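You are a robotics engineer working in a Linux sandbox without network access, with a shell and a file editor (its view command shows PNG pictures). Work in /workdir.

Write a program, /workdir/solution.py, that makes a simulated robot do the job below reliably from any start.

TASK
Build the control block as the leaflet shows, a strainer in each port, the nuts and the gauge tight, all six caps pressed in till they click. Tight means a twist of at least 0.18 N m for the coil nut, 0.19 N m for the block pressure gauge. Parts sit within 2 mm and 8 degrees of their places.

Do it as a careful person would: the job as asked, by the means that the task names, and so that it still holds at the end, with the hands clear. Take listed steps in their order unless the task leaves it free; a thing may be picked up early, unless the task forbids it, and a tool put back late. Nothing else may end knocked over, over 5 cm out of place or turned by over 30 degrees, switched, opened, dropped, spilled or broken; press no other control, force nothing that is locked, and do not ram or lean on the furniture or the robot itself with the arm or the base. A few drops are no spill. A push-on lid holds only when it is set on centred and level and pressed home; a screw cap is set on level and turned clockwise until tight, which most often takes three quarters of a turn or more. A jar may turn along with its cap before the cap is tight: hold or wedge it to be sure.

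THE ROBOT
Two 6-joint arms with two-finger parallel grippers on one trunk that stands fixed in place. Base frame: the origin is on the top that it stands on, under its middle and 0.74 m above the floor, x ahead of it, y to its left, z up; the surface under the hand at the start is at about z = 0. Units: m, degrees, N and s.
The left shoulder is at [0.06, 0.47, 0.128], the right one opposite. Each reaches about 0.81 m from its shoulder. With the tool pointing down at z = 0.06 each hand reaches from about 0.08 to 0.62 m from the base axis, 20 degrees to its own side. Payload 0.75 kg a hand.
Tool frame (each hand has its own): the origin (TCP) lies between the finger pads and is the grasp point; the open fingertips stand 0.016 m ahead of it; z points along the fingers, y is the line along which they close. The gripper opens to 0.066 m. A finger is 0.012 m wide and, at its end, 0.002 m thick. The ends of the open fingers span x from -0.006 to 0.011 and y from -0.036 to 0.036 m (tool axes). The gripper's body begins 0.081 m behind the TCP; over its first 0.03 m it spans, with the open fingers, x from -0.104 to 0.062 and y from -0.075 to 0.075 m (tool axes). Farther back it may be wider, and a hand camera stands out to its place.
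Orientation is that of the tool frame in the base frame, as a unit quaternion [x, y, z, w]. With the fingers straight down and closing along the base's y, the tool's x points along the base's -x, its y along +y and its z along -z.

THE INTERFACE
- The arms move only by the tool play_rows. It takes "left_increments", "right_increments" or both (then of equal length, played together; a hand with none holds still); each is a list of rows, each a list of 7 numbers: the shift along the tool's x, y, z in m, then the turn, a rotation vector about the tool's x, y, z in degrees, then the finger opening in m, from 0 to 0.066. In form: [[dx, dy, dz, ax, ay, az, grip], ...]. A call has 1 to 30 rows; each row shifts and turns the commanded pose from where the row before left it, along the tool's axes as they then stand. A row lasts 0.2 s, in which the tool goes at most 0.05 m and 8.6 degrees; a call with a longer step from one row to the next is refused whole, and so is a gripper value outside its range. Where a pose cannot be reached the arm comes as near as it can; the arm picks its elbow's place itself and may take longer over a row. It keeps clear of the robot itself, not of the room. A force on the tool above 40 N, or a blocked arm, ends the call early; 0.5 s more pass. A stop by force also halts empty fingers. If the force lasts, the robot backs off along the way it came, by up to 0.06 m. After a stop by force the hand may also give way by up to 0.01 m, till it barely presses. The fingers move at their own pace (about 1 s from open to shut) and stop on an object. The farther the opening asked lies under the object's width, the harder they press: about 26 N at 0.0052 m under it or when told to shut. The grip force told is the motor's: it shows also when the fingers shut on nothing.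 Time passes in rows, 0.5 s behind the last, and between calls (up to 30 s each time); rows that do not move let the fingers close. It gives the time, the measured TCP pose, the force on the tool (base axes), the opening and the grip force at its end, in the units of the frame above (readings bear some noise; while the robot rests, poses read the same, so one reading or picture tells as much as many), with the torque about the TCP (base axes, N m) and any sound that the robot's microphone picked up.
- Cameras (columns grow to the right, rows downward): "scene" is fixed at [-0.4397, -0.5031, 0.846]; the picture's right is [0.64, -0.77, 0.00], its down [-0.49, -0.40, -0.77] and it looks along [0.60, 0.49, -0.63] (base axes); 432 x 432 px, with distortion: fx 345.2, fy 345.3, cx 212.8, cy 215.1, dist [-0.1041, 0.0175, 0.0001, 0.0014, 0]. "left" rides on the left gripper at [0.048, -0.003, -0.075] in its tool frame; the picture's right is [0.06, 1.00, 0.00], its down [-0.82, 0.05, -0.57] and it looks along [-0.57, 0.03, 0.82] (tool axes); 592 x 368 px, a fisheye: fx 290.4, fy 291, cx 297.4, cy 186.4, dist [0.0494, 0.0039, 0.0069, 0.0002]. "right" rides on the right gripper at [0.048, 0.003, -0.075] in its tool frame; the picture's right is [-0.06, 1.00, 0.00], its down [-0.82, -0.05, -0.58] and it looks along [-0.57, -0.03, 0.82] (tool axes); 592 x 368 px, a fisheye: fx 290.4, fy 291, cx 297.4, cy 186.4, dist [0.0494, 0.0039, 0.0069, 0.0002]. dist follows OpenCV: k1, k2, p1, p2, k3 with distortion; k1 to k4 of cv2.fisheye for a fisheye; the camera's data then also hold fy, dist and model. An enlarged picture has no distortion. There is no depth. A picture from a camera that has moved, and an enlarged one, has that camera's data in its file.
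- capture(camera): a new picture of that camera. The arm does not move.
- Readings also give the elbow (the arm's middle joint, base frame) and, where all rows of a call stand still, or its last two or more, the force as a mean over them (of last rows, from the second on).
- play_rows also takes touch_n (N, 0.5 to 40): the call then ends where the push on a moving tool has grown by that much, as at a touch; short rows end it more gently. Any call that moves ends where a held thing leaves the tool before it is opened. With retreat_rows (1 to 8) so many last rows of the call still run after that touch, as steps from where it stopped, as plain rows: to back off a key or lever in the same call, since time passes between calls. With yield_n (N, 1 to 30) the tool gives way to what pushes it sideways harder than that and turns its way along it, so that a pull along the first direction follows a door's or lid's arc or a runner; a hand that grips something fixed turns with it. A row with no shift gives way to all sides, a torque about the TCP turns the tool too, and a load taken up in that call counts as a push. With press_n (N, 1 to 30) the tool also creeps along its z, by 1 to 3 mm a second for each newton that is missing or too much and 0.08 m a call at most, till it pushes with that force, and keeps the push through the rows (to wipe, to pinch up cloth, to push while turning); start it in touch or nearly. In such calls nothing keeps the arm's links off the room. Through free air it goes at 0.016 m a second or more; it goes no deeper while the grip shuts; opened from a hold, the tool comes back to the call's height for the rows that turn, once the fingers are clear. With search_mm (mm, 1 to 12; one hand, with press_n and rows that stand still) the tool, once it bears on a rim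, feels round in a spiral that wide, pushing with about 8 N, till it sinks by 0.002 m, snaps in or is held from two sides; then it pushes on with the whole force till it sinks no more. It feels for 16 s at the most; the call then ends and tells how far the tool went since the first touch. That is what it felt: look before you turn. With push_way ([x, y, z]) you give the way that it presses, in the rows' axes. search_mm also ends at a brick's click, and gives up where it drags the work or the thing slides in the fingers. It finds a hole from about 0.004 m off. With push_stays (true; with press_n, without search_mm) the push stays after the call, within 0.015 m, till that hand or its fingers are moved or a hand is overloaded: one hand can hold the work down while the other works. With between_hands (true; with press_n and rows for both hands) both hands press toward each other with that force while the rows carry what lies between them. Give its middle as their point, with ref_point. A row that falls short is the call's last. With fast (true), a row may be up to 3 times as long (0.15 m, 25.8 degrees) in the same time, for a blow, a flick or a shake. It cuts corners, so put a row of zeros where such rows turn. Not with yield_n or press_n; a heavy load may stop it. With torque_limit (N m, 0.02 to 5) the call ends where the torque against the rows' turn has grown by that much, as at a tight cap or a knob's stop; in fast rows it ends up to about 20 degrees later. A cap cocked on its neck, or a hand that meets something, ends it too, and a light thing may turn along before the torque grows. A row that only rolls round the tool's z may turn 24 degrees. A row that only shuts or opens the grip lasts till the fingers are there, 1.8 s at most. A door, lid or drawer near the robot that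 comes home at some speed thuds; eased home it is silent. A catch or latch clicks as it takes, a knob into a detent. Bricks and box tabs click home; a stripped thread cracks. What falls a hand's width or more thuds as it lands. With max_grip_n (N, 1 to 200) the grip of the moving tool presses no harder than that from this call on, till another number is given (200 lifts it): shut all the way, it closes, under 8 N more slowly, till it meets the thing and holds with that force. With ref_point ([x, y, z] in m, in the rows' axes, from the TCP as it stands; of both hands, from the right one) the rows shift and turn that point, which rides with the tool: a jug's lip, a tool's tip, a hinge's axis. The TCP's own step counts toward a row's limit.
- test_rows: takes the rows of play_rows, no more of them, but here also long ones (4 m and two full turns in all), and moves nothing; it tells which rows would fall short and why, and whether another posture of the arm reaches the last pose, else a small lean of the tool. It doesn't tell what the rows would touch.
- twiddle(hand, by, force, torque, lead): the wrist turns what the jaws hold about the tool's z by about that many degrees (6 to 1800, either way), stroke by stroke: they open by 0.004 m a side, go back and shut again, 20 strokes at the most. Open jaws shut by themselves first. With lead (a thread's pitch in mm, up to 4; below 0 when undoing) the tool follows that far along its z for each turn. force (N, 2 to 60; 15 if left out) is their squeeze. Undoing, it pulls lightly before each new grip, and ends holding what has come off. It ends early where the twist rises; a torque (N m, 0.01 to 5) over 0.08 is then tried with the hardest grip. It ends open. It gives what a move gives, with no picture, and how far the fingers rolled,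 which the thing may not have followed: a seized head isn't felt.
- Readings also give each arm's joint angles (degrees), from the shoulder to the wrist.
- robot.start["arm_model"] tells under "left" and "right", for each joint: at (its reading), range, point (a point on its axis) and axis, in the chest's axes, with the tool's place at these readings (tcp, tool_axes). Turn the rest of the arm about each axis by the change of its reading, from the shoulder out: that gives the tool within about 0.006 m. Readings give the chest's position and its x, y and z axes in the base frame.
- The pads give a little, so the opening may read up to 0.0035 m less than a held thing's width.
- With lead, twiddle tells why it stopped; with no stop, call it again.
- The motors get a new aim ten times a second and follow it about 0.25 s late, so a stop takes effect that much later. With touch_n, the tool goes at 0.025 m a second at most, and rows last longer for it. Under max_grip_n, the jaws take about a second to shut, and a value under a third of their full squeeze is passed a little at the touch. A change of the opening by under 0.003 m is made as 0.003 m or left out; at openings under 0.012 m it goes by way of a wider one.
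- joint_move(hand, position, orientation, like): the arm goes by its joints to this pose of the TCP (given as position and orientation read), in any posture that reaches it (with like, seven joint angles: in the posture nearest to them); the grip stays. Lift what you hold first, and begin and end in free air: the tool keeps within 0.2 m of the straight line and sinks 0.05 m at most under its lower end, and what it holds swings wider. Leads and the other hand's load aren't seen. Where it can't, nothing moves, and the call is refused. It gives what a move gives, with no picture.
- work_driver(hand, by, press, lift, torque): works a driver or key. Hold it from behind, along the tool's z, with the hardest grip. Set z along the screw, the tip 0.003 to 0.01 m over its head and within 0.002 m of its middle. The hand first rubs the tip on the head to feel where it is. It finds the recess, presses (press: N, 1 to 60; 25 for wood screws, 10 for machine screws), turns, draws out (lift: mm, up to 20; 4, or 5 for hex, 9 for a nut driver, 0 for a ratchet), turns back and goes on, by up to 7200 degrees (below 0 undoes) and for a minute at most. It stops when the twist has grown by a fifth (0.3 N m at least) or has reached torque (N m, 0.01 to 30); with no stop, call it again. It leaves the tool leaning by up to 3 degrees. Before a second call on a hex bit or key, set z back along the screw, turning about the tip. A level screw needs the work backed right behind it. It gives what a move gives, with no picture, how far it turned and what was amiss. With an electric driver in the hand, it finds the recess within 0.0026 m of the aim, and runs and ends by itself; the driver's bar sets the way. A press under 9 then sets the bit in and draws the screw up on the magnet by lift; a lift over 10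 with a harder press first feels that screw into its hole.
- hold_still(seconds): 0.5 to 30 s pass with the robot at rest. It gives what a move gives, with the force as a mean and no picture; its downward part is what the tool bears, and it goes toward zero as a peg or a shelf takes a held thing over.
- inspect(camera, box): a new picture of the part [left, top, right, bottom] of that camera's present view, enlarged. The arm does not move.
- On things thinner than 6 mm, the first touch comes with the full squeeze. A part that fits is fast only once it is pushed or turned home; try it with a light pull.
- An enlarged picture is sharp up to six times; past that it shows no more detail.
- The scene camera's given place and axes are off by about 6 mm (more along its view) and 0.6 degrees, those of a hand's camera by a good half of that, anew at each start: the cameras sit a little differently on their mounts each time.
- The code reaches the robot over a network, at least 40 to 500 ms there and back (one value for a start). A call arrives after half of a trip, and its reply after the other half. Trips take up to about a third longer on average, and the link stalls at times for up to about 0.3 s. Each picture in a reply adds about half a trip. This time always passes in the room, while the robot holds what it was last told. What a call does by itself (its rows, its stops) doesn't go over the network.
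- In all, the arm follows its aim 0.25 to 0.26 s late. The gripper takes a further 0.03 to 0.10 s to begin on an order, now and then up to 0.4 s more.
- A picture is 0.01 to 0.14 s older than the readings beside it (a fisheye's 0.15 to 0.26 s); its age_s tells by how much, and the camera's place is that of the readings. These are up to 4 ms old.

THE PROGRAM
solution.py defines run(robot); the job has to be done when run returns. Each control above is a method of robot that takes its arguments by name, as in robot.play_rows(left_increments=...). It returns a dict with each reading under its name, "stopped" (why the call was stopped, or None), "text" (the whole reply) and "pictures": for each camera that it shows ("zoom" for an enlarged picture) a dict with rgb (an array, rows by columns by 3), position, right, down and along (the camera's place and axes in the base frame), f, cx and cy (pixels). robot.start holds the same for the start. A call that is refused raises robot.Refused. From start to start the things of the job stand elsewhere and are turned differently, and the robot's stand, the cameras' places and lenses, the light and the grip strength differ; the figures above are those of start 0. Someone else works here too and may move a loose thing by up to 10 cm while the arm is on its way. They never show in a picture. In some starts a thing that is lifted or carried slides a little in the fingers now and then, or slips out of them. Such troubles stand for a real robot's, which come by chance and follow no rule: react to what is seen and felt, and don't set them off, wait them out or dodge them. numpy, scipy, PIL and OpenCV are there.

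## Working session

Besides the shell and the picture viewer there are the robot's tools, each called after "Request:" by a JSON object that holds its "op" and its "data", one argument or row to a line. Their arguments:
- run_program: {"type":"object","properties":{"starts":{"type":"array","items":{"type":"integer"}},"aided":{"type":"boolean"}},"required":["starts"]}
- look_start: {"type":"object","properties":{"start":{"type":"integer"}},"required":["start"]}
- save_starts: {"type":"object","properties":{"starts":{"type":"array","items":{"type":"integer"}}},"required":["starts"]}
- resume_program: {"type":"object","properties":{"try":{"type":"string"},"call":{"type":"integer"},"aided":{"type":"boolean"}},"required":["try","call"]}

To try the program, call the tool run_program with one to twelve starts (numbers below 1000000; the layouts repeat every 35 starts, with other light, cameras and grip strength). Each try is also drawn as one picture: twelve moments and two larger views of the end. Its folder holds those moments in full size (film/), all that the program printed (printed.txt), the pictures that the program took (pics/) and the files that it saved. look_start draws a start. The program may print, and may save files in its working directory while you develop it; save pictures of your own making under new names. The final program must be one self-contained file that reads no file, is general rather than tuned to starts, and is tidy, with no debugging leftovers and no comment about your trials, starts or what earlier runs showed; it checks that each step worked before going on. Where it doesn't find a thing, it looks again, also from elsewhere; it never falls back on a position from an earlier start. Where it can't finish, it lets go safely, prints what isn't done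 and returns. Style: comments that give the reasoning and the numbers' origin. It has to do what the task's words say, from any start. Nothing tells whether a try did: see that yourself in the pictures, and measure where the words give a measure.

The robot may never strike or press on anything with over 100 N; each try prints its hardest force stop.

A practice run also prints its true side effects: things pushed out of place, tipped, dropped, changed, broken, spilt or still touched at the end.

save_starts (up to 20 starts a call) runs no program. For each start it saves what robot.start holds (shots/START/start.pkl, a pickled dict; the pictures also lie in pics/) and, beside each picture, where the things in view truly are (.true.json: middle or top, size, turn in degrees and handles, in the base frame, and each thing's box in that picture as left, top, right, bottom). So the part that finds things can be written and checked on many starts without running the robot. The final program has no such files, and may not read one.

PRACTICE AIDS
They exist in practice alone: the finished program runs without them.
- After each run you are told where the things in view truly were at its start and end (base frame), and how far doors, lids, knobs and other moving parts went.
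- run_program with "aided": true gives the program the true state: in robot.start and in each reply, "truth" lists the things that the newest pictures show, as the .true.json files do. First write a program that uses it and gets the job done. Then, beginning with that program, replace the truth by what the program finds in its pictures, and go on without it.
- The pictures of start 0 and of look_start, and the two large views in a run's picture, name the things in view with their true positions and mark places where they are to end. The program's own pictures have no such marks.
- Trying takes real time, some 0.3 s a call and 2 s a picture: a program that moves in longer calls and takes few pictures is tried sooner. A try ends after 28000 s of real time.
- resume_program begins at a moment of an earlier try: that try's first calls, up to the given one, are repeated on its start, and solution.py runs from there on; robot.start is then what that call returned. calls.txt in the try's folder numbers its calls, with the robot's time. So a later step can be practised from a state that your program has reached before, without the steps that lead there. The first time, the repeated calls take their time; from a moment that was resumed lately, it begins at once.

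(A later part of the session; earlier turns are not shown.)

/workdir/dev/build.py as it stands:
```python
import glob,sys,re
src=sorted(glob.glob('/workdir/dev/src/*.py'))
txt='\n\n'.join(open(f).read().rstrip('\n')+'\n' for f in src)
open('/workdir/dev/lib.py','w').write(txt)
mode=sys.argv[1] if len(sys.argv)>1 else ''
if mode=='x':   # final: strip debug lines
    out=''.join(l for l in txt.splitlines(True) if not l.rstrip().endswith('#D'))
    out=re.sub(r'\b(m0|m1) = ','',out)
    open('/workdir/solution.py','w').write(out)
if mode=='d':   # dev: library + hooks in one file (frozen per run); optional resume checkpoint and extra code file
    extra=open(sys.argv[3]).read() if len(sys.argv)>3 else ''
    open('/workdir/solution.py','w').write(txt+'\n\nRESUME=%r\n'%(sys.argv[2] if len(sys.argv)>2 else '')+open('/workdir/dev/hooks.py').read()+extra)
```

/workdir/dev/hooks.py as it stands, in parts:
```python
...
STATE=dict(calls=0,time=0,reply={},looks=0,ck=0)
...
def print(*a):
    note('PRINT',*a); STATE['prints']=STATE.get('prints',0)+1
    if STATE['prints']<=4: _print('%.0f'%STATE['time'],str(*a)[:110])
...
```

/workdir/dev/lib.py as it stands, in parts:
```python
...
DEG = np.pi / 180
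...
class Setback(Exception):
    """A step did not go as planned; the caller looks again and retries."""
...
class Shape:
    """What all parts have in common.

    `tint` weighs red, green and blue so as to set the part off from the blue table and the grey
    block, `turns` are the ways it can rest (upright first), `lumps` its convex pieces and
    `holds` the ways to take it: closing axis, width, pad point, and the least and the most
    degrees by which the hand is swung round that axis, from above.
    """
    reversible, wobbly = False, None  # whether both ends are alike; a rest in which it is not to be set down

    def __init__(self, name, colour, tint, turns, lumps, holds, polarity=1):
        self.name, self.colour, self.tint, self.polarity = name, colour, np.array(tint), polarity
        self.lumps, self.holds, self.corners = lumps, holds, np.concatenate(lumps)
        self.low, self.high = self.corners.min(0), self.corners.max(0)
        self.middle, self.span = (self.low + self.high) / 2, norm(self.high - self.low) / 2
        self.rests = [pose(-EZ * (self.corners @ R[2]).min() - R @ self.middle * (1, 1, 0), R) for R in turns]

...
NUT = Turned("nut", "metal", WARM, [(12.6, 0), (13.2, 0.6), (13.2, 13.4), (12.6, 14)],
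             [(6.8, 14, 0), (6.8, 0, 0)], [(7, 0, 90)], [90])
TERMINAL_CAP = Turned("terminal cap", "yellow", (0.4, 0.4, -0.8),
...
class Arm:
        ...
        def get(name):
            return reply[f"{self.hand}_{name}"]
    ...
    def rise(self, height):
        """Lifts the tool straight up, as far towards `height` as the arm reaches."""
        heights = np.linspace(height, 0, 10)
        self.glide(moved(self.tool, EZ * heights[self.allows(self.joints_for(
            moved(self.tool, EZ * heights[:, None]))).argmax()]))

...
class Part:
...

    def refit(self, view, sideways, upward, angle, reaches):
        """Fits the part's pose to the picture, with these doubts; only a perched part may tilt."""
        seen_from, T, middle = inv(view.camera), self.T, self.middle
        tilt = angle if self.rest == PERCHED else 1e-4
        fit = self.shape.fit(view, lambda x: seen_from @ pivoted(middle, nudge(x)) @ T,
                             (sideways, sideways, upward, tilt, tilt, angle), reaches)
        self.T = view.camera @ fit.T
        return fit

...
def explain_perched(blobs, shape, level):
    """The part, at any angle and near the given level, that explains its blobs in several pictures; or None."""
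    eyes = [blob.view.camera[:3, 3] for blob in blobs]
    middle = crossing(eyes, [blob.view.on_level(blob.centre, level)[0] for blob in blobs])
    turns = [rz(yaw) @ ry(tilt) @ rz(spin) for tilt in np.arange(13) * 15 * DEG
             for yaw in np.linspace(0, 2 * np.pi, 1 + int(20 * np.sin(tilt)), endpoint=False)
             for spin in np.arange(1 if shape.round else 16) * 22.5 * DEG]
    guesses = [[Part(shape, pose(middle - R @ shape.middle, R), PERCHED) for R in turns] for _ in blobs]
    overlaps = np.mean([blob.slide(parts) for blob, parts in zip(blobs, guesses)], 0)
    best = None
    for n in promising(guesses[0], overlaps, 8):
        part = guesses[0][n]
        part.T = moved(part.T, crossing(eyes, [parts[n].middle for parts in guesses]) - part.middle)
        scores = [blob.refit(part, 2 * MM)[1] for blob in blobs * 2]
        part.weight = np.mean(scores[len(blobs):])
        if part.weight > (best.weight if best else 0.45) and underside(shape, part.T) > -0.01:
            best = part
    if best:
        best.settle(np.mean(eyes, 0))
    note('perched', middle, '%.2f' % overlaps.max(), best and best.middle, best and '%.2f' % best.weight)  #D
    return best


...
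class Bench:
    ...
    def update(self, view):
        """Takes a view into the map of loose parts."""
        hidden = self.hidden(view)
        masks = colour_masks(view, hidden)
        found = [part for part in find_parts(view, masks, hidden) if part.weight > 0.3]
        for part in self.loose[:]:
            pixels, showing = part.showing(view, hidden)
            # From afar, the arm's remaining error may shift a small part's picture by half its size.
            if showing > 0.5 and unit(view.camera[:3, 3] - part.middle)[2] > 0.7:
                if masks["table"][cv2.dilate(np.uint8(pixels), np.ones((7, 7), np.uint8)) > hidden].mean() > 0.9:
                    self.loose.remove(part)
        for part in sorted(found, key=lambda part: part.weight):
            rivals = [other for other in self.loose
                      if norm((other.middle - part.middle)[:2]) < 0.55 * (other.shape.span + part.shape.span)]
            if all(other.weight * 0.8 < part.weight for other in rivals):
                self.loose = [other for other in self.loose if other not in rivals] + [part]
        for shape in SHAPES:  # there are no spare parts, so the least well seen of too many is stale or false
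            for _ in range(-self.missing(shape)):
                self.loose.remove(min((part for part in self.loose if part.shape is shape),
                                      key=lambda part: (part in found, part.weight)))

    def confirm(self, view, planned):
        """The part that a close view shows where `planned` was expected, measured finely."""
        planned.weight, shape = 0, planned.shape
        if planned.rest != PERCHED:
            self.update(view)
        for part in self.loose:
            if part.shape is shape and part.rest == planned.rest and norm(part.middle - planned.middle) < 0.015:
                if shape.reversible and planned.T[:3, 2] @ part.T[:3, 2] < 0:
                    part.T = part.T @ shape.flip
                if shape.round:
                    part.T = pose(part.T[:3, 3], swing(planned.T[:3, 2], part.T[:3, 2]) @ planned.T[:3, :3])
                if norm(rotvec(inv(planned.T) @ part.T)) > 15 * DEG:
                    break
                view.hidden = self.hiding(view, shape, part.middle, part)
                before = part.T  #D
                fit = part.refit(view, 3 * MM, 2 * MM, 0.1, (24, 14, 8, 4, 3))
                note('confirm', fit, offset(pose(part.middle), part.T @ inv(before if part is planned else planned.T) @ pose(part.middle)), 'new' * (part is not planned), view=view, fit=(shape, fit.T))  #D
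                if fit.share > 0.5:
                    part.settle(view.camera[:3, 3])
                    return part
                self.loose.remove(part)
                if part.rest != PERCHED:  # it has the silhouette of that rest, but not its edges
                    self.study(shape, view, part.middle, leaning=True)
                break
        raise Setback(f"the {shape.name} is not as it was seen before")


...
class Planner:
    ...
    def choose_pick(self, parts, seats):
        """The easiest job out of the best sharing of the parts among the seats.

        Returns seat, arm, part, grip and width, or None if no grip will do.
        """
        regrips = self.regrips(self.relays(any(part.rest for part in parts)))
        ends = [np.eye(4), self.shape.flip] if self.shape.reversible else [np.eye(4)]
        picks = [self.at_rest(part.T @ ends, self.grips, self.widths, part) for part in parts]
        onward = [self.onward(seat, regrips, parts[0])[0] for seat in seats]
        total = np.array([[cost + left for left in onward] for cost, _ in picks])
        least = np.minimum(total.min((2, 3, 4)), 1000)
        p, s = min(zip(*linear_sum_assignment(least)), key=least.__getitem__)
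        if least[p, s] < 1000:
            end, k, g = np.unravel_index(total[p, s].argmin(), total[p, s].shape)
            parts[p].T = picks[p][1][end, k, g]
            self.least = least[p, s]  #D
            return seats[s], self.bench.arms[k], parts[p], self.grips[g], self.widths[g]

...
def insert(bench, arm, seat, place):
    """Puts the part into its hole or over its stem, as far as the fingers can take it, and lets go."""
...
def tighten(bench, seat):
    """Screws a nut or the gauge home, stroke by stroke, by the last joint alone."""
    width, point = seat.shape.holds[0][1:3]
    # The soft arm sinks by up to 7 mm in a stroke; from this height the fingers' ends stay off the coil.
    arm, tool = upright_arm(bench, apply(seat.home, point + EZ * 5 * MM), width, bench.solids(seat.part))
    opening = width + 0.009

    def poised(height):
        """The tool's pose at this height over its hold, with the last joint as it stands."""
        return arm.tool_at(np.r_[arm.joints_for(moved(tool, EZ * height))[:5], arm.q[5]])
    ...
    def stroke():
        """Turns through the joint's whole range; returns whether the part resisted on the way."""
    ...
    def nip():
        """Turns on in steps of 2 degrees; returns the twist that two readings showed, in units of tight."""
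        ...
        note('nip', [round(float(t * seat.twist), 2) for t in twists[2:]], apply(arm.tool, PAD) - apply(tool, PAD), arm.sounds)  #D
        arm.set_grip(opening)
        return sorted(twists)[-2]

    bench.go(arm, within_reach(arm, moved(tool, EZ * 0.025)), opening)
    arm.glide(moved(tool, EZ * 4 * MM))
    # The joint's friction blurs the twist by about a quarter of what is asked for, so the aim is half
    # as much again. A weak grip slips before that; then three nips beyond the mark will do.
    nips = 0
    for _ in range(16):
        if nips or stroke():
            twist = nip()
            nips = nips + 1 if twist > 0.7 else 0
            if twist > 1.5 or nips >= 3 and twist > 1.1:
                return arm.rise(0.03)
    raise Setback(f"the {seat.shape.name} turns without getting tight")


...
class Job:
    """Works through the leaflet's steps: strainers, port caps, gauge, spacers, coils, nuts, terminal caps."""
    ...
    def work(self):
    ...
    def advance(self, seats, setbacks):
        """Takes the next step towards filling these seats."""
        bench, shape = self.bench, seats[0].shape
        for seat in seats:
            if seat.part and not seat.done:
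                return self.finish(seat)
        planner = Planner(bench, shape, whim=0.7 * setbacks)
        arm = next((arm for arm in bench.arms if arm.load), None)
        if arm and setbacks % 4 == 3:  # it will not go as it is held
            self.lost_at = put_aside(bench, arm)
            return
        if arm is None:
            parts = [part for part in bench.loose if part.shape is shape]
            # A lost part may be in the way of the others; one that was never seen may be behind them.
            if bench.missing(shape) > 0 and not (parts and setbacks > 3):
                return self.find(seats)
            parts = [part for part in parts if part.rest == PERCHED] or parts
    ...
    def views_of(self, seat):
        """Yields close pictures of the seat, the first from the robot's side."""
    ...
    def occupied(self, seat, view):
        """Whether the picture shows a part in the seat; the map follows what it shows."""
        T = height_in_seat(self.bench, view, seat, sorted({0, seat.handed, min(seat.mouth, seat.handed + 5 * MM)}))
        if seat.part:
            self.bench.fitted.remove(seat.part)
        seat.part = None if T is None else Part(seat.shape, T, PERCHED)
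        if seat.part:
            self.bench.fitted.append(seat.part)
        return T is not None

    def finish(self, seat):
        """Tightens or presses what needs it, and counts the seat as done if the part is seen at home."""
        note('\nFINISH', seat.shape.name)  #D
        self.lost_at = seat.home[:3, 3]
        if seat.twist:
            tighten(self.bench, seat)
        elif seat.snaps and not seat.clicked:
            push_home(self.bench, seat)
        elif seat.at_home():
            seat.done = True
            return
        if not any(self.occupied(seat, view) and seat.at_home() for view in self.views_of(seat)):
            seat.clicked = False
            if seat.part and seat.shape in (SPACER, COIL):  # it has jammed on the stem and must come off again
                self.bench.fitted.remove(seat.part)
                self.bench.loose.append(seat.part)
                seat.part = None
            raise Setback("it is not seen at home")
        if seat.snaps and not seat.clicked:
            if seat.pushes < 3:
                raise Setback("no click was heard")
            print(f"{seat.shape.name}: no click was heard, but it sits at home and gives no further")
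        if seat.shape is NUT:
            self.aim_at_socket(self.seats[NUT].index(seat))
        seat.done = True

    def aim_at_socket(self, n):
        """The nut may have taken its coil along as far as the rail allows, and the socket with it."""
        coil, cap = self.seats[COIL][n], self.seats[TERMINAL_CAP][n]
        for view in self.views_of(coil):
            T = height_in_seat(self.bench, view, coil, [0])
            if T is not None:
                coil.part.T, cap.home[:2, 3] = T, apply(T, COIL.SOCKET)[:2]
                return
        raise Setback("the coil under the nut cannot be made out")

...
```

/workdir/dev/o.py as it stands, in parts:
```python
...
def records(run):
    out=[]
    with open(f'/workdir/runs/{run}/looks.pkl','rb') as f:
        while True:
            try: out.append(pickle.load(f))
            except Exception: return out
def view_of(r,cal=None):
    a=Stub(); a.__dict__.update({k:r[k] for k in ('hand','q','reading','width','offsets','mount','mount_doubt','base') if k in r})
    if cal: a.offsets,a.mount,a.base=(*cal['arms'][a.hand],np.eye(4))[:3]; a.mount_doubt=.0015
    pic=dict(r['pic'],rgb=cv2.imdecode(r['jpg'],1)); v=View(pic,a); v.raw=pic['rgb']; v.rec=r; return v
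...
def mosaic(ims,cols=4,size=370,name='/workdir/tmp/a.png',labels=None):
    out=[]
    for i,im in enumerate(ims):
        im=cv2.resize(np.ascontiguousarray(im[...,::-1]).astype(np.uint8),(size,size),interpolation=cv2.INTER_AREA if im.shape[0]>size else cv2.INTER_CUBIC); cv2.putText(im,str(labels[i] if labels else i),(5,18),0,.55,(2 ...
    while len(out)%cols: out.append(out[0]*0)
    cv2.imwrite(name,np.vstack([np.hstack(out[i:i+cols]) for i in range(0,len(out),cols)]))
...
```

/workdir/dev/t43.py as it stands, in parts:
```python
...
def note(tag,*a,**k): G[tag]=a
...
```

```bash
cd /workdir && for x in 10:1904 3:2591 8:1698 11:2292; do s=${x%:*}; t=${x#*:}; echo "== $s"; awk -v t=$t '$1+0>t-75 && $1+0<t+60' runs/026_start$s/log.txt | grep -v "^ *[0-9]* hold\|  ck" | cut -c1-150 | head -22; done; cat dev/hooks.py; cat dev/x_drop.py
```

```text
== 10
1875 PICK nut 2 right [441.5 -56.6] rest0 lean10
1881 confirm#251 129/0.94 [-0.1 1.2 0.1 -0.0 -0.0 -0.0] new
1888 grasp [0.5 0.4 0.2] 2 [-0.5 0.1 -0.1] 1 w25.5/26.4
1890 exam#252 65/0.75 [-0.3 -0.2 -1.1 -0.1 -0.5 0.0] n0
1890 TO seat [351.0 -63.7] lean10
1894 exam#253 72/0.83 [-0.1 0.4 0.1 0.3 0.1 -0.1] n0
1898 lower [-0.1 0.0 0.9] 2 0.3°
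1900 peck [0.3 -0.8 0.1] [-0.4 -0.5 -2.6]
1901 down [-0.2 -0.4 4.3] -0.7
1904 seat#254 42/0.31 [0.2 -1.2 -2.8 -0.0 -0.0 -0.0]
1904 PRINT nut: it is not seen in its place
1907 seat#255 92/0.67 [-0.5 -0.6 -5.9 -0.0 0.0 0.0]
== 3
2546 study nut [-70.1 151.1 5.5]
2551 PICK nut 2 left [-70.8 149.7] rest0 lean0
2558 confirm#346 120/0.88 [0.6 0.6 -0.2 -0.0 -0.0 0.0] new
2565 grasp [-0.7 -0.2 -0.2] 1 [-0.5 0.2 0.3] 1 w25.7/26.4
2567 exam#347 61/0.70 [-1.2 0.3 -1.0 0.1 0.2 -0.0] n0
2567 TO seat [337.7 38.4] lean0
2567 PRINT nut: no free way for the arm
2572 TO seat [337.7 38.4] lean0
2572 PRINT nut: no free way for the arm
2574 TO seat [337.7 38.4] lean0
2580 exam#348 68/0.77 [-0.2 -0.1 0.1 0.0 0.0 0.0] n0
2584 lower [-0.5 -0.0 1.3] 1 0.1°
2586 peck [-0.4 -0.4 -0.8] [0.4 0.3 -1.1] [-0.3 -0.0 -7.2]
2588 down [0.1 0.2 4.2] -0.8
2591 seat#349 85/0.62 [0.2 0.7 0.3 -0.0 0.0 -0.0]
2591 FINISH nut
2613 stroke 164° 0.14 [0.6 0.9 -4.4] None
2629 stroke 164° 0.16 [0.7 -0.2 -1.6] None
2645 stroke 165° 0.12 [-0.2 0.5 -3.1] None
== 8
1624 !! heard: thud
1626 DROP nut [425.6 161.7 152.3]
1626 PRINT nut: dropped on purpose
1631 PICK nut 1 left [195.9 341.7] rest0 lean0
1638 confirm#182 127/0.93 [-0.6 1.4 1.3 -0.0 0.0 -0.0] new
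1645 grasp [-0.0 0.2 -0.8] 1 [-0.2 0.3 -0.2] 1 w25.6/26.4
1647 exam#183 59/0.68 [-0.8 -0.3 0.0 -0.1 -0.4 -0.0] n0
1647 TO seat [351.0 46.3] lean0
1652 DROP nut [365.4 141.1 187.0]
1652 PRINT nut: dropped on purpose
1658 PICK nut 1 left [358.5 244.0] rest0 lean0
1665 confirm#185 121/0.88 [0.5 0.1 0.5 0.0 -0.0 -0.0] new
1672 grasp [-0.0 -0.1 0.2] 1 [-0.1 0.2 -0.2] 1 w25.7/26.4
1674 exam#186 56/0.64 [-0.4 0.1 -0.9 -0.2 -0.3 -0.0] n3
1674 TO seat [351.0 46.3] lean0
1684 exam#187 68/0.77 [1.5 0.4 -0.1 0.2 0.1 -0.0] n0
1691 lower [-0.2 -0.2 -1.1] 3 0.1°
1693 peck [-0.6 -0.1 -1.2] [-0.0 -0.4 -4.4]
1695 down [-0.1 0.2 3.2] -1.8
1698 seat#188 99/0.72 [-0.1 -0.4 0.9 0.0 0.0 -0.0]
1698 FINISH nut
1726 stroke 165° 0.08 [-0.5 1.5 1.7] None
== 11
2223 confirm#344 101/0.88 [-0.8 -0.2 0.5 -0.0 0.0 -0.0] new
2228 grasp [0.2 0.4 -0.4] 1 [0.0 0.0 0.6] 1 w25.5/26.4
2230 exam#345 72/0.83 [-0.5 0.1 0.3 0.2 0.1 -0.1] n0
2230 TO seat [344.8 160.4] lean20
2234 DROP nut [234.5 122.0 97.1]
2234 PRINT nut: dropped on purpose
2241 PICK nut 0 left [236.0 114.6] rest0 lean10
2250 confirm#347 118/0.87 [0.6 0.5 -0.1 0.0 0.0 -0.0] new
2256 grasp [-0.7 0.4 -0.3] 1 [0.2 0.2 -0.3] 1 w25.5/26.4
2258 exam#348 55/0.65 [-0.3 0.1 -1.3 0.0 -0.7 0.0] n3
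2258 TO seat [344.8 160.4] lean11
2260 !! heard: thud
2262 DROP nut [252.5 112.4 119.4]
2262 PRINT nut: dropped on purpose
2268 PICK nut 2 left [95.7 108.9] rest0 lean0
2273 confirm#350 121/0.89 [0.4 -0.3 0.4 -0.0 -0.0 -0.0] new
2279 grasp [-0.3 -0.5 -0.3] 1 [-0.0 -0.2 -0.0] 1 w25.8/26.4
2281 exam#351 63/0.71 [-0.2 0.1 -0.1 0.0 -0.4 0.0] n0
2281 TO seat [343.1 30.4] lean0
2284 exam#352 62/0.71 [-0.2 0.3 -0.1 0.1 0.2 -0.0] n0
2287 lower [-0.3 0.1 -0.1] 1 0.1°
2288 peck [0.3 0.4 0.1] [-0.3 0.1 -3.9]
# ---- development hooks
import pickle, time, os, sys, traceback, re, io
STATE=dict(calls=0,time=0,reply={},looks=0,ck=0)
LOG=open('log.txt','a',buffering=1)
class Proxy:
    def __init__(s,robot): s._r=robot; s.start=robot.start; s.Refused=robot.Refused
    def __getattr__(s,name):
        f=getattr(s._r,name)
        def call(**k):
            try: r=f(**k)
            except s.Refused as e: note('REFUSED',name,str(e)[:100]); raise
            STATE['calls']+=1; STATE['time']=r.get('time_s',STATE['time']); STATE['reply']=r
            if name in ('play_rows','joint_move'):
                STATE['moved']=r; t=said()
                if ('stopped' in t or 'heard' in t or 'short' in t) and not ('press_n' in k or 'torque_limit' in k): note('!!',t)
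            return r
        return call
def said():
    keep=[l for l in STATE['moved']['text'].split('\n') if not l.startswith(('left_','right_','chest','time_s','left joints','right joints','truth'))]
    t='|'.join(keep)
    for a,b in (('; the commanded pose is now the measured one',''),('tool went since the first touch','went'),('it sank and bears again, or is held from two sides','sank'),('the torque grew by the amount asked','torque'),(' hand)',')')): t=t.replace(a,b)
    return t[:220]
def _fmt(a):
    if isinstance(a,Fit): return '%d/%.2f'%(a.count,a.share)
    if isinstance(a,np.ndarray) and a.ndim==1: return '['+' '.join('%.1f'%(x*1e3 if i<3 else x/DEG) for i,x in enumerate(a))+']'
    if isinstance(a,list) and not a: return ''
    return str(a)
def note(tag,*a,view=None,fit=None):
    if fit is not None:
        with open('fits.pkl','ab') as f: pickle.dump((view.index,tag,fit[0].name,fit[1]),f)
    LOG.write('%s%4.0f %s%s %s\n'%('\n'*tag.count('\n'),STATE['time'],tag.strip(),'' if view is None else '#%d'%view.index,' '.join(_fmt(x) for x in a)))
def record(*a):
    with open('rec.pkl','ab') as f: pickle.dump(a,f)
_print=print
def print(*a):
    note('PRINT',*a); STATE['prints']=STATE.get('prints',0)+1
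    if STATE['prints']<=4: _print('%.0f'%STATE['time'],str(*a)[:110])
_look=Arm.look
def _look2(self,*a,**k):
    v=_look(self,*a,**k); pic=STATE['reply']['pictures']['zoom']; v.index=STATE['looks']; STATE['looks']+=1
    ok,jpg=cv2.imencode('.jpg',pic['rgb'],[cv2.IMWRITE_JPEG_QUALITY,95,cv2.IMWRITE_JPEG_SAMPLING_FACTOR,cv2.IMWRITE_JPEG_SAMPLING_FACTOR_444])
    rec=dict(pic={k:x for k,x in pic.items() if k!='rgb'},jpg=jpg,hand=self.hand,q=self.q.copy(),reading=self.reading,width=self.width,offsets=self.offsets.copy(),mount=self.mount.copy(),base=self.base.copy(),mount_doubt=self.mount_doubt,time=STATE['time'],by=sys._getframe(1).f_code.co_name,truth=STATE['reply'].get('truth'),load=self.load and (self.load.shape.name,self.load.T))
    with open('looks.pkl','ab') as f: pickle.dump(rec,f)
    return v
Arm.look=_look2
class _P(pickle.Pickler):
    def persistent_id(s,o):
        if isinstance(o,Shape): return 'S'+o.name
        if isinstance(o,Proxy): return 'R'
        if isinstance(o,type) and o.__name__ in ('Job','Bench','Arm','Calibration','Solid','Part','Seat','View'): return 'C'+o.__name__
        if isinstance(o,np.ndarray) and o.shape==(592,592,3): return 'N'
class _U(pickle.Unpickler):
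    def persistent_load(s,p): return {'S':lambda:[x for x in SHAPES if x.name==p[1:]][0],'R':lambda:s.robot,'C':lambda:globals()[p[1:]],'N':lambda:None}[p[0]]()
def checkpoint(job):
    import gzip
    os.makedirs('ck',exist_ok=True)
    with gzip.open('ck/%d.pkl'%STATE['ck'],'wb',1) as f: _P(f,2).dump(job)
    LOG.write('     ck%d t=%.1f calls=%d\n'%(STATE['ck'],STATE['time'],STATE['calls'])); STATE['ck']+=1
def restore(path,robot):
    import gzip
    u=_U(gzip.open(path)); u.robot=robot; return u.load()
def run(robot):
    t0=time.time(); c0=time.process_time(); robot=Proxy(robot); job=restore(RESUME,robot) if RESUME else Job(robot)
    try:
        try: globals().get('experiment',Job.work)(job)
        except Setback as e: print(f'giving up: {e}')
        checkpoint(job); job.leave()
    except Exception: note('CRASH',traceback.format_exc()); _print(traceback.format_exc()[-500:])
    _print('done',[sum(s.done for s in S) for S in job.seats.values()],'setbacks',STATE.get('prints',0),'sim %.0f real %.0f cpu %.0f'%(STATE['time'],time.time()-t0,time.process_time()-c0))
DROP=dict(rng=None,n=0)
_follow=Arm.follow
def _follow2(self,waypoints):
    if DROP['rng'] is None and self.load: DROP['rng']=np.random.default_rng(int(abs(self.offsets[3])*1e7))
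    rng=DROP['rng']; name=self.load and self.load.shape.name
    if name and DROP['n']<4 and rng.random()<dict(coil=.4,gauge=.3).get(name,.06):
        path=[self.q,*waypoints]; aims=self.steps([self.lagged(b,np.clip((b-a)/DEG,-1,1)) for a,b in zip(path,path[1:])])
        k=rng.integers(3,9)
        if len(aims)>k+2:
            DROP['n']+=1
            self.play(aims[:k+1]); self.set_grip(min(OPEN,self.width+.014)); self.play([self.aim]*3)
            note('\nDROP',name,self.tool[:3,3]); self.grip=0
            raise Setback('dropped on purpose')
    return _follow(self,waypoints)
Arm.follow=_follow2
```

```bash
cd /workdir && cat dev/o.py | head -70; cat dev/t30.py; for r in 029_start45 029_start53; do awk '$1+0>270 && $1+0<400' runs/$r/log.txt | grep "PICK\|confirm\|exam\|seat#" | cut -c1-70; done
```

```text
# offline helpers
import sys; sys.path.insert(0,'/workdir/dev')
from lib import *; import lib, pickle, time, json, glob
np.set_printoptions(precision=2,suppress=True,linewidth=200)
class Stub:
    base=np.eye(4); tool_at=Arm.tool_at
def records(run):
    out=[]
    with open(f'/workdir/runs/{run}/looks.pkl','rb') as f:
        while True:
            try: out.append(pickle.load(f))
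            except Exception: return out
def view_of(r,cal=None):
    a=Stub(); a.__dict__.update({k:r[k] for k in ('hand','q','reading','width','offsets','mount','mount_doubt','base') if k in r})
    if cal: a.offsets,a.mount,a.base=(*cal['arms'][a.hand],np.eye(4))[:3]; a.mount_doubt=.0015
    pic=dict(r['pic'],rgb=cv2.imdecode(r['jpg'],1)); v=View(pic,a); v.raw=pic['rgb']; v.rec=r; return v
def load(run):
    cal=pickle.load(open(f'/workdir/runs/{run}/cal.pkl','rb')); return cal,[view_of(r,cal) for r in records(run)]
def mosaic(ims,cols=4,size=370,name='/workdir/tmp/a.png',labels=None):
    out=[]
    for i,im in enumerate(ims):
        im=cv2.resize(np.ascontiguousarray(im[...,::-1]).astype(np.uint8),(size,size),interpolation=cv2.INTER_AREA if im.shape[0]>size else cv2.INTER_CUBIC); cv2.putText(im,str(labels[i] if labels else i),(5,18),0,.55,(255,0,255),2); out.append(im)
    while len(out)%cols: out.append(out[0]*0)
    cv2.imwrite(name,np.vstack([np.hstack(out[i:i+cols]) for i in range(0,len(out),cols)]))
def draw(im,uv,c=(255,0,255),k=1):
    for u in np.atleast_2d(uv):
        if np.abs(u).max()<5000: cv2.circle(im,tuple(int(round(x*16)) for x in ((u+.5)*k-.5)),16,c,-1,cv2.LINE_AA,4)
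def rect(v,O,u,w,half,size=400,step=5,grid=True):
    t=(np.arange(size)+.5-size/2)/size*2*half*MM; P=np.array(O)+t[None,:,None]*u-t[:,None,None]*w
    Y=apply(inv(v.camera),P.reshape(-1,3)); Y[:,2]=np.maximum(Y[:,2],1e-3); uv=v.pixels(Y).reshape(size,size,2).astype(np.float32)
    im=cv2.remap(v.raw,uv,None,cv2.INTER_CUBIC); g=im.copy()
    for k in range(-int(half/step),int(half/step)+1):
        p=int(round(size/2+k*step*size/2/half-.5)); c=(255,0,255) if k==0 else (255,255,255) if k%2==0 else (0,0,0)
        cv2.line(g,(p,0),(p,size),c,1); cv2.line(g,(0,p),(size,p),c,1)
    return cv2.addWeighted(im,.7,g,.3,0) if grid else im
def overlay(v,outline,T,pad=1.25,size=400,crop=True):
    X,uv,n,ch,sg=visible_outline(v,outline,T)
    if len(uv)==0 or not crop: c=np.array([296,296.]); h=296
    else: c=(uv.min(0)+uv.max(0))/2; h=(uv.max(0)-uv.min(0)).max()/2*pad
    k=size/2/h; M=np.array([[k,0,size/2-k*c[0]],[0,k,size/2-k*c[1]]]); im=cv2.warpAffine(v.raw,M,(size,size),flags=cv2.INTER_CUBIC)
    im=(255*(im/255.)**.8).astype(np.uint8)
    for u in uv: draw(im,M@np.r_[u,1])
    return im
NAMES={'coil spacer':SPACER,'valve coil':COIL,'port strainer':STRAINER,'coil nut':NUT,'terminal cap':TERMINAL_CAP,'block port cap':PORT_CAP}
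def truth_of(V):
    T={}
    for v in V:
        for t in v.rec['truth'] or []: T[t['name'],tuple(t['centre'])]=t
    return list(T.values())
def _shape(n): return [s for s in SHAPES if s.name==n][0]
import copyreg
for c in (Turned,Coil,Strainer): copyreg.pickle(c,lambda s:(_shape,(s.name,)))
def plot(series,w=300,h=220,title='',lim=None):
    im=np.full((h,w,3),255,np.uint8); A=np.concatenate([np.c_[x,y] for x,y,*_ in series]); lo,hi=(A.min(0),A.max(0)) if lim is None else map(np.array,lim)
    P=lambda x,y:np.c_[8+(np.array(x)-lo[0])/(hi[0]-lo[0]+1e-9)*(w-16),h-8-(np.array(y)-lo[1])/(hi[1]-lo[1]+1e-9)*(h-30)].astype(np.int32)
    cv2.polylines(im,[P([lo[0],hi[0]],[0,0]),P([0,0],[lo[1],hi[1]])],False,(200,200,200),1)
    for x,y,c,line in series:
        p=P(x,y)
        if line: cv2.polylines(im,[p],False,c,1)
        for u in p: cv2.circle(im,tuple(map(int,u)),2,c,-1)
    cv2.putText(im,'%s x%.1f..%.1f y%.2f..%.2f'%(title,lo[0],hi[0],lo[1],hi[1]),(2,12),0,.4,(0,0,0),1); return im
def sheet(ims,cols): cv2.imwrite('/workdir/tmp/a.png',np.vstack([np.hstack(ims[i:i+cols]) for i in range(0,len(ims),cols)]))
import gzip
class _U(pickle.Unpickler):
    def persistent_load(s,p): return {'S':lambda:_shape(p[1:]),'R':lambda:None,'C':lambda:getattr(lib,p[1:]),'N':lambda:None}[p[0]]()
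def ck(run,t):
    import re
    L=[(int(a),float(b),int(c)) for a,b,c in re.findall(r'ck(\d+) t=([\d.]+) calls=(\d+)',open(f'/workdir/runs/{run}/log.txt').read())]
    n=[l for l in L if l[1]<=t][-1]; job=_U(gzip.open(f'/workdir/runs/{run}/ck/{n[0]}.pkl')).load(); job.at=n; return job
def recs(run):
from o import *
import o
ims=[];lab=[]
for arg in sys.argv[1:]:
    run,idx=arg.split(':'); R=records(run); F={}
    with open(f'/workdir/runs/{run}/fits.pkl','rb') as f:
        while True:
            try: i,tag,name,T=pickle.load(f); F[i]=(tag,name,T)
            except Exception: break
    for i in idx.split(','):
        i=int(i) if i[0]!='t' else max(k for k,r in enumerate(R) if r['time']<=float(i[1:])+.6)
        v=view_of(R[i]); lab.append('%s #%d'%(run[9:],i))
        ims.append(overlay(v,o._shape(F[i][1]).outline,F[i][2],crop=False,size=592) if i in F else v.raw)
mosaic(ims,cols=min(5,len(ims)),size=300,labels=lab)
 274 exam#47 53/0.65 [0.3 -0.4 -1.3 -0.0 -0.2 -0.0] n0
 280 exam#48 67/0.83 [0.4 0.9 -0.2 0.0 0.9 0.0] n0
 294 seat#49 63/0.71 [0.4 0.1 1.3 -0.0 0.0 -0.0]
 294 PICK strainer 2 right [17.0 -211.1 6.9] rest1 lean0 w14 e16
 300 confirm#50 145/0.94 [-0.0 -0.1 1.0 0.0 -0.0 0.1] new
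 309 exam#51 107/0.69 [-1.1 0.0 -1.8 0.0 -0.7 -0.2] n0
 315 exam#52 114/0.74 [-0.1 0.3 0.5 0.0 0.5 -0.1] n0
 324 PICK strainer 2 right [170.5 -100.7 6.9] rest1 lean45 w14 e11
 333 confirm#54 136/0.88 [-0.9 1.9 0.9 -0.0 -0.0 -0.0] new
 351 exam#55 108/0.73 [0.5 -0.7 -1.2 0.2 -0.1 0.4] n0
 361 exam#56 115/0.78 [-1.0 1.4 0.5 -0.1 0.4 -0.1] n0
 372 PICK strainer 2 right [110.9 -139.7 11.0] rest0 lean0 w14 e2
 376 confirm#58 128/0.85 [0.4 0.5 1.2 0.0 -0.0 -0.0] new
 387 exam#59 111/0.73 [0.4 0.6 -1.6 -0.0 0.0 -0.0] n0
 398 exam#60 115/0.75 [-0.0 -0.7 1.1 -0.1 -0.0 -0.0] n0
 280 seat#47 25/0.61 [0.1 0.2 0.6 -0.0 0.0 -0.0]
 280 PICK strainer 1 right [390.8 -10.4 6.9] rest1 lean20 w14 e20
 290 confirm#48 136/0.87 [2.4 0.4 1.2 0.0 0.0 -0.0] new
 300 exam#49 105/0.68 [0.6 -0.4 -1.3 0.0 -0.4 0.0] n0
 311 PICK strainer 1 left [412.3 -8.8 6.9] rest1 lean20 w22 e18
 322 confirm#51 100/0.82 [-1.2 0.6 0.6 -0.0 -0.0 -0.3] new
 333 exam#52 92/0.76 [-0.8 -0.2 -1.6 -0.1 -0.0 -0.1] n0
 338 exam#53 90/0.74 [0.3 0.7 0.1 0.0 -0.0 -0.0] n0
 346 PICK strainer 1 left [149.9 178.8 6.9] rest1 lean45 w14 e11
 351 confirm#55 129/0.84 [-1.5 1.3 0.2 0.0 -0.0 -0.1] new
 363 exam#56 97/0.66 [0.5 0.7 -0.4 -0.0 -0.0 0.0] n0
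 372 exam#57 104/0.70 [-0.1 -1.5 0.0 -0.0 0.4 -0.2] n0
 381 PICK strainer 1 left [109.6 119.0 11.0] rest0 lean0 w14 e2
 385 confirm#59 127/0.85 [1.6 0.5 1.2 -0.0 -0.0 -0.0] new
 393 exam#60 106/0.70 [0.8 -0.8 -1.4 -0.3 -0.1 0.0] n0
 398 exam#61 112/0.74 [0.9 0.8 -0.1 -0.1 0.4 0.0] n0
```

```bash
cd /workdir/dev && python3 - <<'EOF'
from o import *
ims=[];lab=[]
for run,idx in (('029_start45',(50,51,54,55,56,59)),('029_start53',(48,49,51,52,56,60))):
    R=records(run)
    for i in idx:
        im=view_of(R[i]).raw; h=im.shape[0]
        k=.33 if R[i]['by']!='examine' else .2
        ims.append(im[int(h*k):int(h*(1-k)),int(h*k):int(h*(1-k))]); lab.append('%s #%d'%(run[9:],i))
        T=[t for t in (R[i]['truth'] or []) if 'strainer' in t['name']]
        print(run,i,[(t['centre'],t.get('tilt')) for t in T])
mosaic(ims,cols=4,size=380,labels=lab)
EOF
```

```text
029_start45 50 [([0.284, 0.033, 0.036], 0), ([0.011, -0.211, 0.007], 90), ([0.284, -0.033, 0.036], 0)]
029_start45 51 [([0.284, 0.033, 0.036], 0), ([0.012, -0.211, 0.052], 90), ([0.284, -0.033, 0.036], 0)]
029_start45 54 [([0.284, 0.033, 0.036], 0), ([0.164, -0.099, 0.007], 90), ([0.284, -0.033, 0.036], 0)]
029_start45 55 [([0.284, 0.033, 0.036], 0), ([0.164, -0.098, 0.052], 90), ([0.284, -0.033, 0.036], 0)]
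029_start45 56 [([0.284, 0.033, 0.036], 0), ([0.105, -0.143, 0.051], 180), ([0.284, -0.033, 0.036], 0)]
029_start45 59 [([0.284, 0.033, 0.036], 0), ([0.105, -0.141, 0.057], 180), ([0.284, -0.033, 0.036], 0)]
029_start53 48 [([0.398, -0.013, 0.007], 90), ([0.284, 0.083, 0.036], 0), ([0.284, -0.048, 0.036], 0)]
029_start53 49 [([0.398, -0.013, 0.053], 90), ([0.284, 0.083, 0.036], 0), ([0.284, -0.048, 0.036], 0)]
029_start53 51 [([0.417, -0.011, 0.007], 90), ([0.284, 0.083, 0.036], 0), ([0.284, -0.048, 0.036], 0)]
029_start53 52 [([0.416, -0.011, 0.053], 90), ([0.284, 0.083, 0.036], 0), ([0.284, -0.048, 0.036], 0)]
029_start53 56 [([0.155, 0.177, 0.052], 90), ([0.284, 0.083, 0.036], 0), ([0.284, -0.048, 0.036], 0)]
029_start53 60 [([0.118, 0.118, 0.057], 0), ([0.284, 0.083, 0.036], 0), ([0.284, -0.048, 0.036], 0)]
```

View /workdir/tmp/a.png

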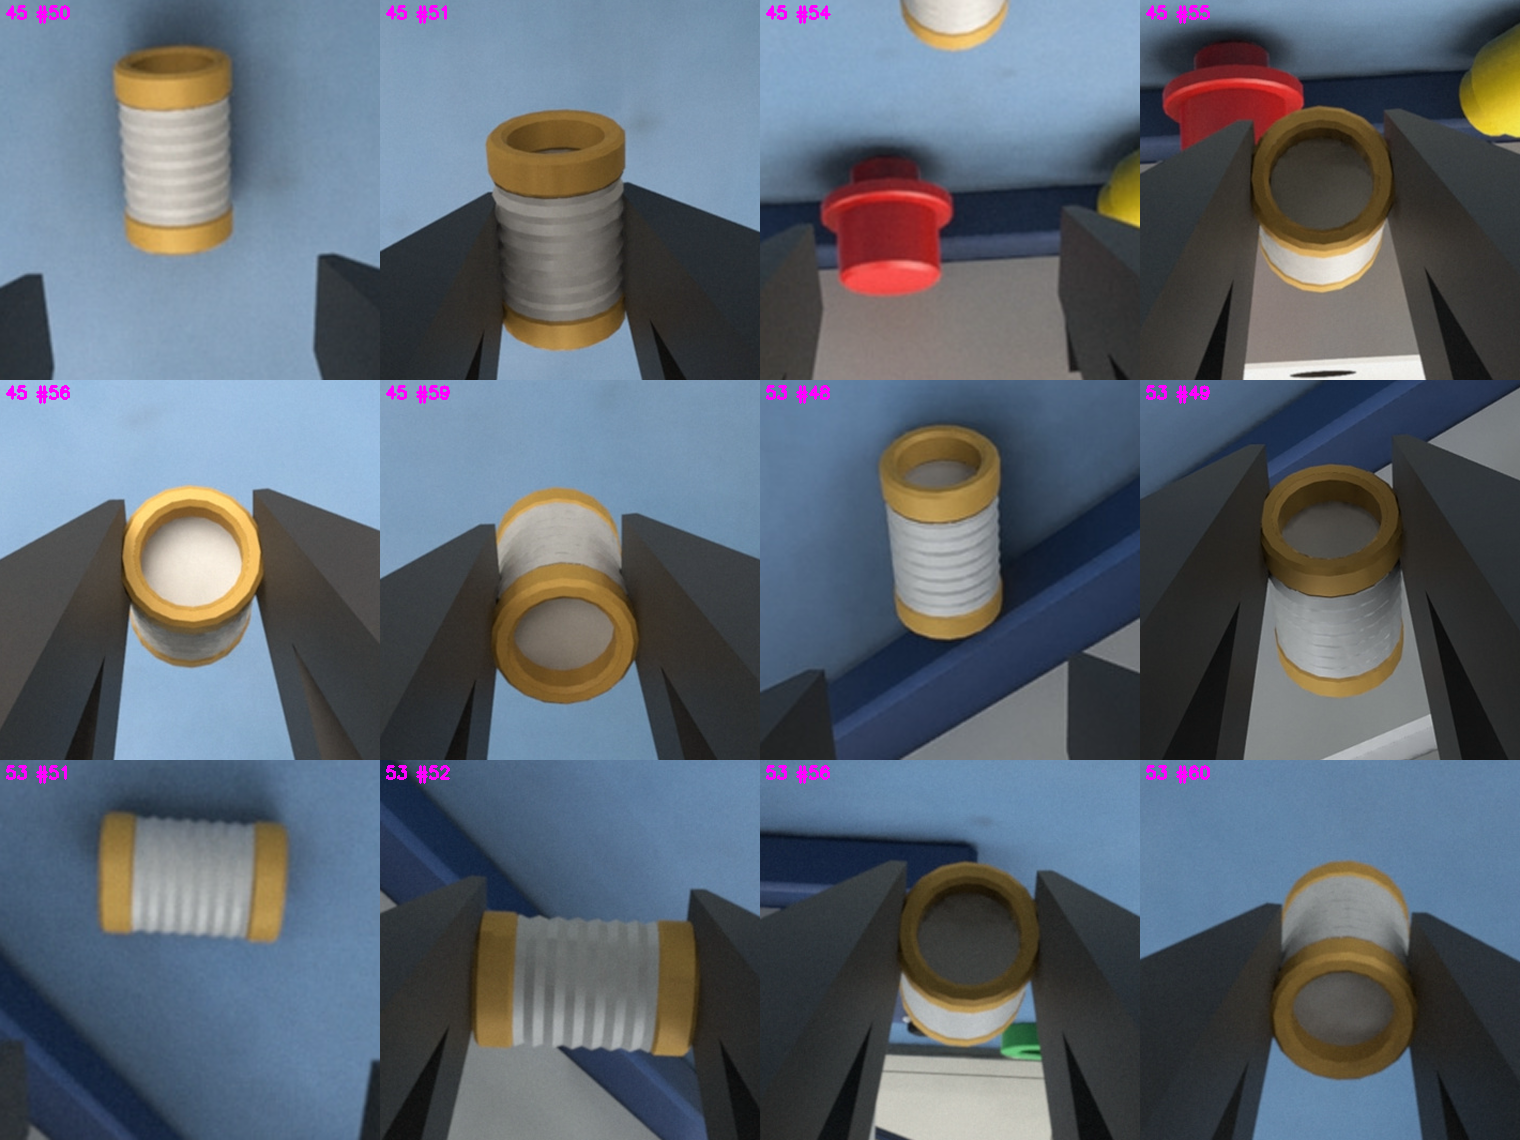

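```bash
cd /workdir && python3 - <<'EOF'
import sys
sys.path.insert(0,'dev'); from ed import sub
sub('25','''    reversible, wobbly = False, None  # whether both ends are alike; a rest in which it is not to be set down''',
'''    reversible, wobbly = False, None  # whether both ends look alike; a rest in which it is not to be set down''')
sub('25','''[(6.8, 14, 0), (6.8, 0, 0)], [(7, 0, 90)], [90])''','''[(6.8, 14, 0), (6.8, 0, 0)], [(7, 0, 180)], [90])''')
sub('50','''    def refit(self, view, sideways, upward, angle, reaches):
        """Fits the part's pose to the picture, with these''','''    def keep_ends(self, earlier):
        """Where both ends look alike, takes them to lie as they did when the part was last known."""
        if self.shape.reversible and earlier.shape is self.shape and earlier.T[:3, 2] @ self.T[:3, 2] < -0.5:
            self.T = self.T @ self.shape.flip

    def refit(self, view, sideways, upward, angle, reaches):
        """Fits the part's pose to the picture, with these''')
sub('50','''for tilt in np.arange(13) * 15 * DEG
''','''for tilt in np.arange(7 if shape.reversible else 13) * 15 * DEG
''')
sub('60','''            if all(other.weight * 0.8 < part.weight for other in rivals):
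                self.loose = [other for other in self.loose if other not in rivals] + [part]
''','''            if all(other.weight * 0.8 < part.weight for other in rivals):
                for other in rivals:
                    part.keep_ends(other)
                    self.loose.remove(other)
                self.loose.append(part)
''')
sub('60','''                if shape.reversible and planned.T[:3, 2] @ part.T[:3, 2] < 0:
                    part.T = part.T @ shape.flip
''','''                part.keep_ends(planned)
''')
sub('70','''        ends = [np.eye(4), self.shape.flip] if self.shape.reversible else [np.eye(4)]
''','''        # A nut looks the same both ways up, but takes the thread only one way.
        ends = [np.eye(4), self.shape.flip] if self.shape.reversible and self.shape is not NUT else [np.eye(4)]
''')
sub('80','''    """Screws a nut or the gauge home, stroke by stroke, by the last joint alone."""''',
'''    """Screws a nut or the gauge home, stroke by stroke, by the last joint alone; returns False if it only spins."""''')
sub('80','''    nips = 0
    for _ in range(16):
        if nips or stroke():
            twist = nip()
            nips = nips + 1 if twist > 0.7 else 0
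            if twist > 1.5 or nips >= 3 and twist > 1.1:
                return arm.rise(0.03)
    raise Setback(f"the {seat.shape.name} turns without getting tight")''','''    nips, resisted, tight = 0, False, False
    for _ in range(16):  # twice the strokes that a nut's 6 mm of thread take
        if not tight and (nips or stroke()):
            twist = nip()
            nips = nips + 1 if twist > 0.7 else 0
            resisted, tight = resisted or nips > 0, twist > 1.5 or nips >= 3 and twist > 1.1
    if resisted and not tight:
        raise Setback(f"the {seat.shape.name} resists but does not get tight")
    arm.rise(0.03)
    return tight''')
sub('90','''        for seat in seats:
            if seat.part and not seat.done:
                return self.finish(seat)
''','''        for seat in seats:
            if seat.part and not seat.done:
                if setbacks % 4 == 3 and not any(self.occupied(seat, view) for view in self.views_of(seat)):
                    raise Setback("it is no longer in its place")
                return self.finish(seat)
''')
sub('90','''        self.lost_at = seat.home[:3, 3]
        if seat.twist:
            tighten(self.bench, seat)
''','''        self.lost_at, spins = seat.home[:3, 3], False
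        if seat.twist:
            spins = not tighten(self.bench, seat)
''')
sub('90','''                self.bench.fitted.remove(seat.part)
                self.bench.loose.append(seat.part)
                seat.part = None
            raise Setback("it is not seen at home")
''','''                self.take_back(seat)
            raise Setback("it is not seen at home")
        if spins:
            if seat.shape is NUT:  # upside down, as a fall may leave it, it slides past the thread
                seat.part.T = seat.part.T @ NUT.flip
                self.take_back(seat)
            raise Setback("it spins without getting tight")
''')
sub('90','''    def aim_at_socket(self, n):''','''    def take_back(self, seat):
        """Counts the seat's part as loose again, so that it is taken off and fitted anew."""
        self.bench.fitted.remove(seat.part)
        self.bench.loose.append(seat.part)
        seat.part = None

    def aim_at_socket(self, n):''')
EOF
python3 dev/build.py
for s in 20 22 23; do echo $s; grep -B2 -m1 "PICK nut" runs/034_start$s/log.txt | cut -c1-100; done
cat > dev/x_flip.py <<'EOF'

def experiment(job):
    _advance = Job.advance
    def advance(self, seats, setbacks):
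        if seats[0].shape is NUT and not STATE.get('flipped'):
            STATE['flipped'] = True
            for part in self.bench.loose:
                if part.shape is NUT:
                    part.T = part.T @ NUT.flip
            note('FLIPPED in the map')
        return _advance(self, seats, setbacks)
    Job.advance = advance
    job.work()
EOF
cat dev/x_24.py | head -20; head -5 runs/034_start20/calls.txt
```

```text
20
     ck27 t=815.6 calls=461

 816 PICK nut 2 right [203.7 0.8 7.0] rest0 lean0 w26 e1
22
     ck33 t=1134.5 calls=558

1134 PICK nut 2 left [395.3 487.3 7.0] rest0 lean0 w26 e1
23
     ck33 t=1020.5 calls=535

1020 PICK nut 0 left [226.2 263.3 7.0] rest0 lean0 w26 e1
def experiment(job):
    b=job.bench; b.stands={'leaflet':b.leaflet,'rack':b.fixtures[-1:]}
    for arm in b.arms: arm.read(arm.robot.start); arm.grip=.05; arm.aim=arm.reading
    b.out={b.arms[1]}
    for arm in b.arms: arm.sync()
    b.loose=[p for p in b.loose if p.shape in (NUT,TERMINAL_CAP)]
    for sh,S in job.seats.items():
        for n,s in enumerate(S):
            s.done=sh not in (NUT,TERMINAL_CAP) and (sh,n)!=(COIL,2)
            if s.done: s.part=Part(sh,s.home.copy(),PERCHED); b.fitted.append(s.part)
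    job.lost_at=b.arms[1].tool[:3,3]
    job.work()
1 0.8 s joint_move
2 1.7 s joint_move
3 4.9 s play_rows
4 8.0 s play_rows
5 8.2 s inspect
```

```bash
cd /workdir && sed -n '459,463p' runs/034_start20/calls.txt && python3 dev/build.py d /workdir/runs/034_start20/ck/27.pkl dev/x_flip.py
```

```text
459 813.3 s play_rows
460 815.6 s play_rows
461 815.9 s inspect
462 823.6 s play_rows
463 825.9 s play_rows
```

Request:
{"op": "resume_program", "data": {
  "try": "034_start20",
  "call": 461,
  "aided": true
}}

```text
start 20: the program ran to its end; ended at 1768 s after 559 calls; force stops 0; side effects: none; picture: runs/037_start20/film.png
truly, at the start (base frame, m): coil spacer middle [0.082, 0.22, 0.005], turned 160.0 degrees; valve coil middle [0.413, -0.031, 0.022], turned 22.0 degrees; port strainer middle [0.433, -0.148, 0.011], turned 123.0 degrees; coil spacer middle [0.281, 0.164, 0.005], turned 56.0 degrees; valve coil middle [0.216, 0.151, 0.022], turned -152.0 degrees; port strainer middle [0.219, -0.113, 0.011], turned -2.0 degrees; coil spacer middle [0.405, 0.098, 0.005], turned -6.0 degrees; valve coil middle [0.175, 0.261, 0.022], turned -3.0 degrees; port strainer middle [0.144, -0.36, 0.011], turned 70.0 degrees; coil nut middle [0.205, 0.002, 0.007], turned -92.0 degrees; terminal cap middle [0.137, -0.137, 0.01], turned 164.0 degrees; block port cap middle [0.143, -0.285, 0.012], turned -167.0 degrees; coil nut middle [0.221, -0.042, 0.007], turned 179.0 degrees; terminal cap middle [0.479, -0.41, 0.01], turned 139.0 degrees; block port cap middle [0.289, -0.434, 0.012], turned 41.0 degrees; coil nut middle [0.195, 0.369, 0.007], turned -97.0 degrees
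truly, at the end (base frame, m): coil spacer middle [0.345, 0.065, 0.07], turned 80.0 degrees; valve coil middle [0.333, -0.065, 0.096], turned -90.0 degrees; coil spacer middle [0.345, 0.0, 0.07], turned 176.0 degrees; valve coil middle [0.333, 0.065, 0.096], turned -91.0 degrees; port strainer middle [0.284, 0.033, 0.036], turned -76.0 degrees; coil spacer middle [0.345, -0.065, 0.07], turned 143.0 degrees; valve coil middle [0.333, 0.0, 0.096], turned -90.0 degrees; port strainer middle [0.284, -0.032, 0.036], turned -105.0 degrees; coil nut middle [0.345, -0.065, 0.125], turned 57.0 degrees; terminal cap middle [0.313, 0.0, 0.106], turned -48.0 degrees; block port cap middle [0.284, 0.032, 0.061], turned -47.0 degrees; coil nut middle [0.345, 0.065, 0.125], turned -135.0 degrees; terminal cap middle [0.313, 0.066, 0.106], turned -127.0 degrees; block port cap middle [0.284, -0.033, 0.061], turned -169.0 degrees; coil nut middle [0.345, 0.0, 0.125], turned -47.0 degrees; terminal cap middle [0.313, -0.065, 0.106], turned -134.0 degrees
820 nut: no grip gets one to its place
1007 nut: no grip gets one to its place
1206 nut: no grip gets one to its place
done [3, 3, 1, 3, 3, 3, 3] setbacks 3 sim 1768 real 913 cpu 29
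```

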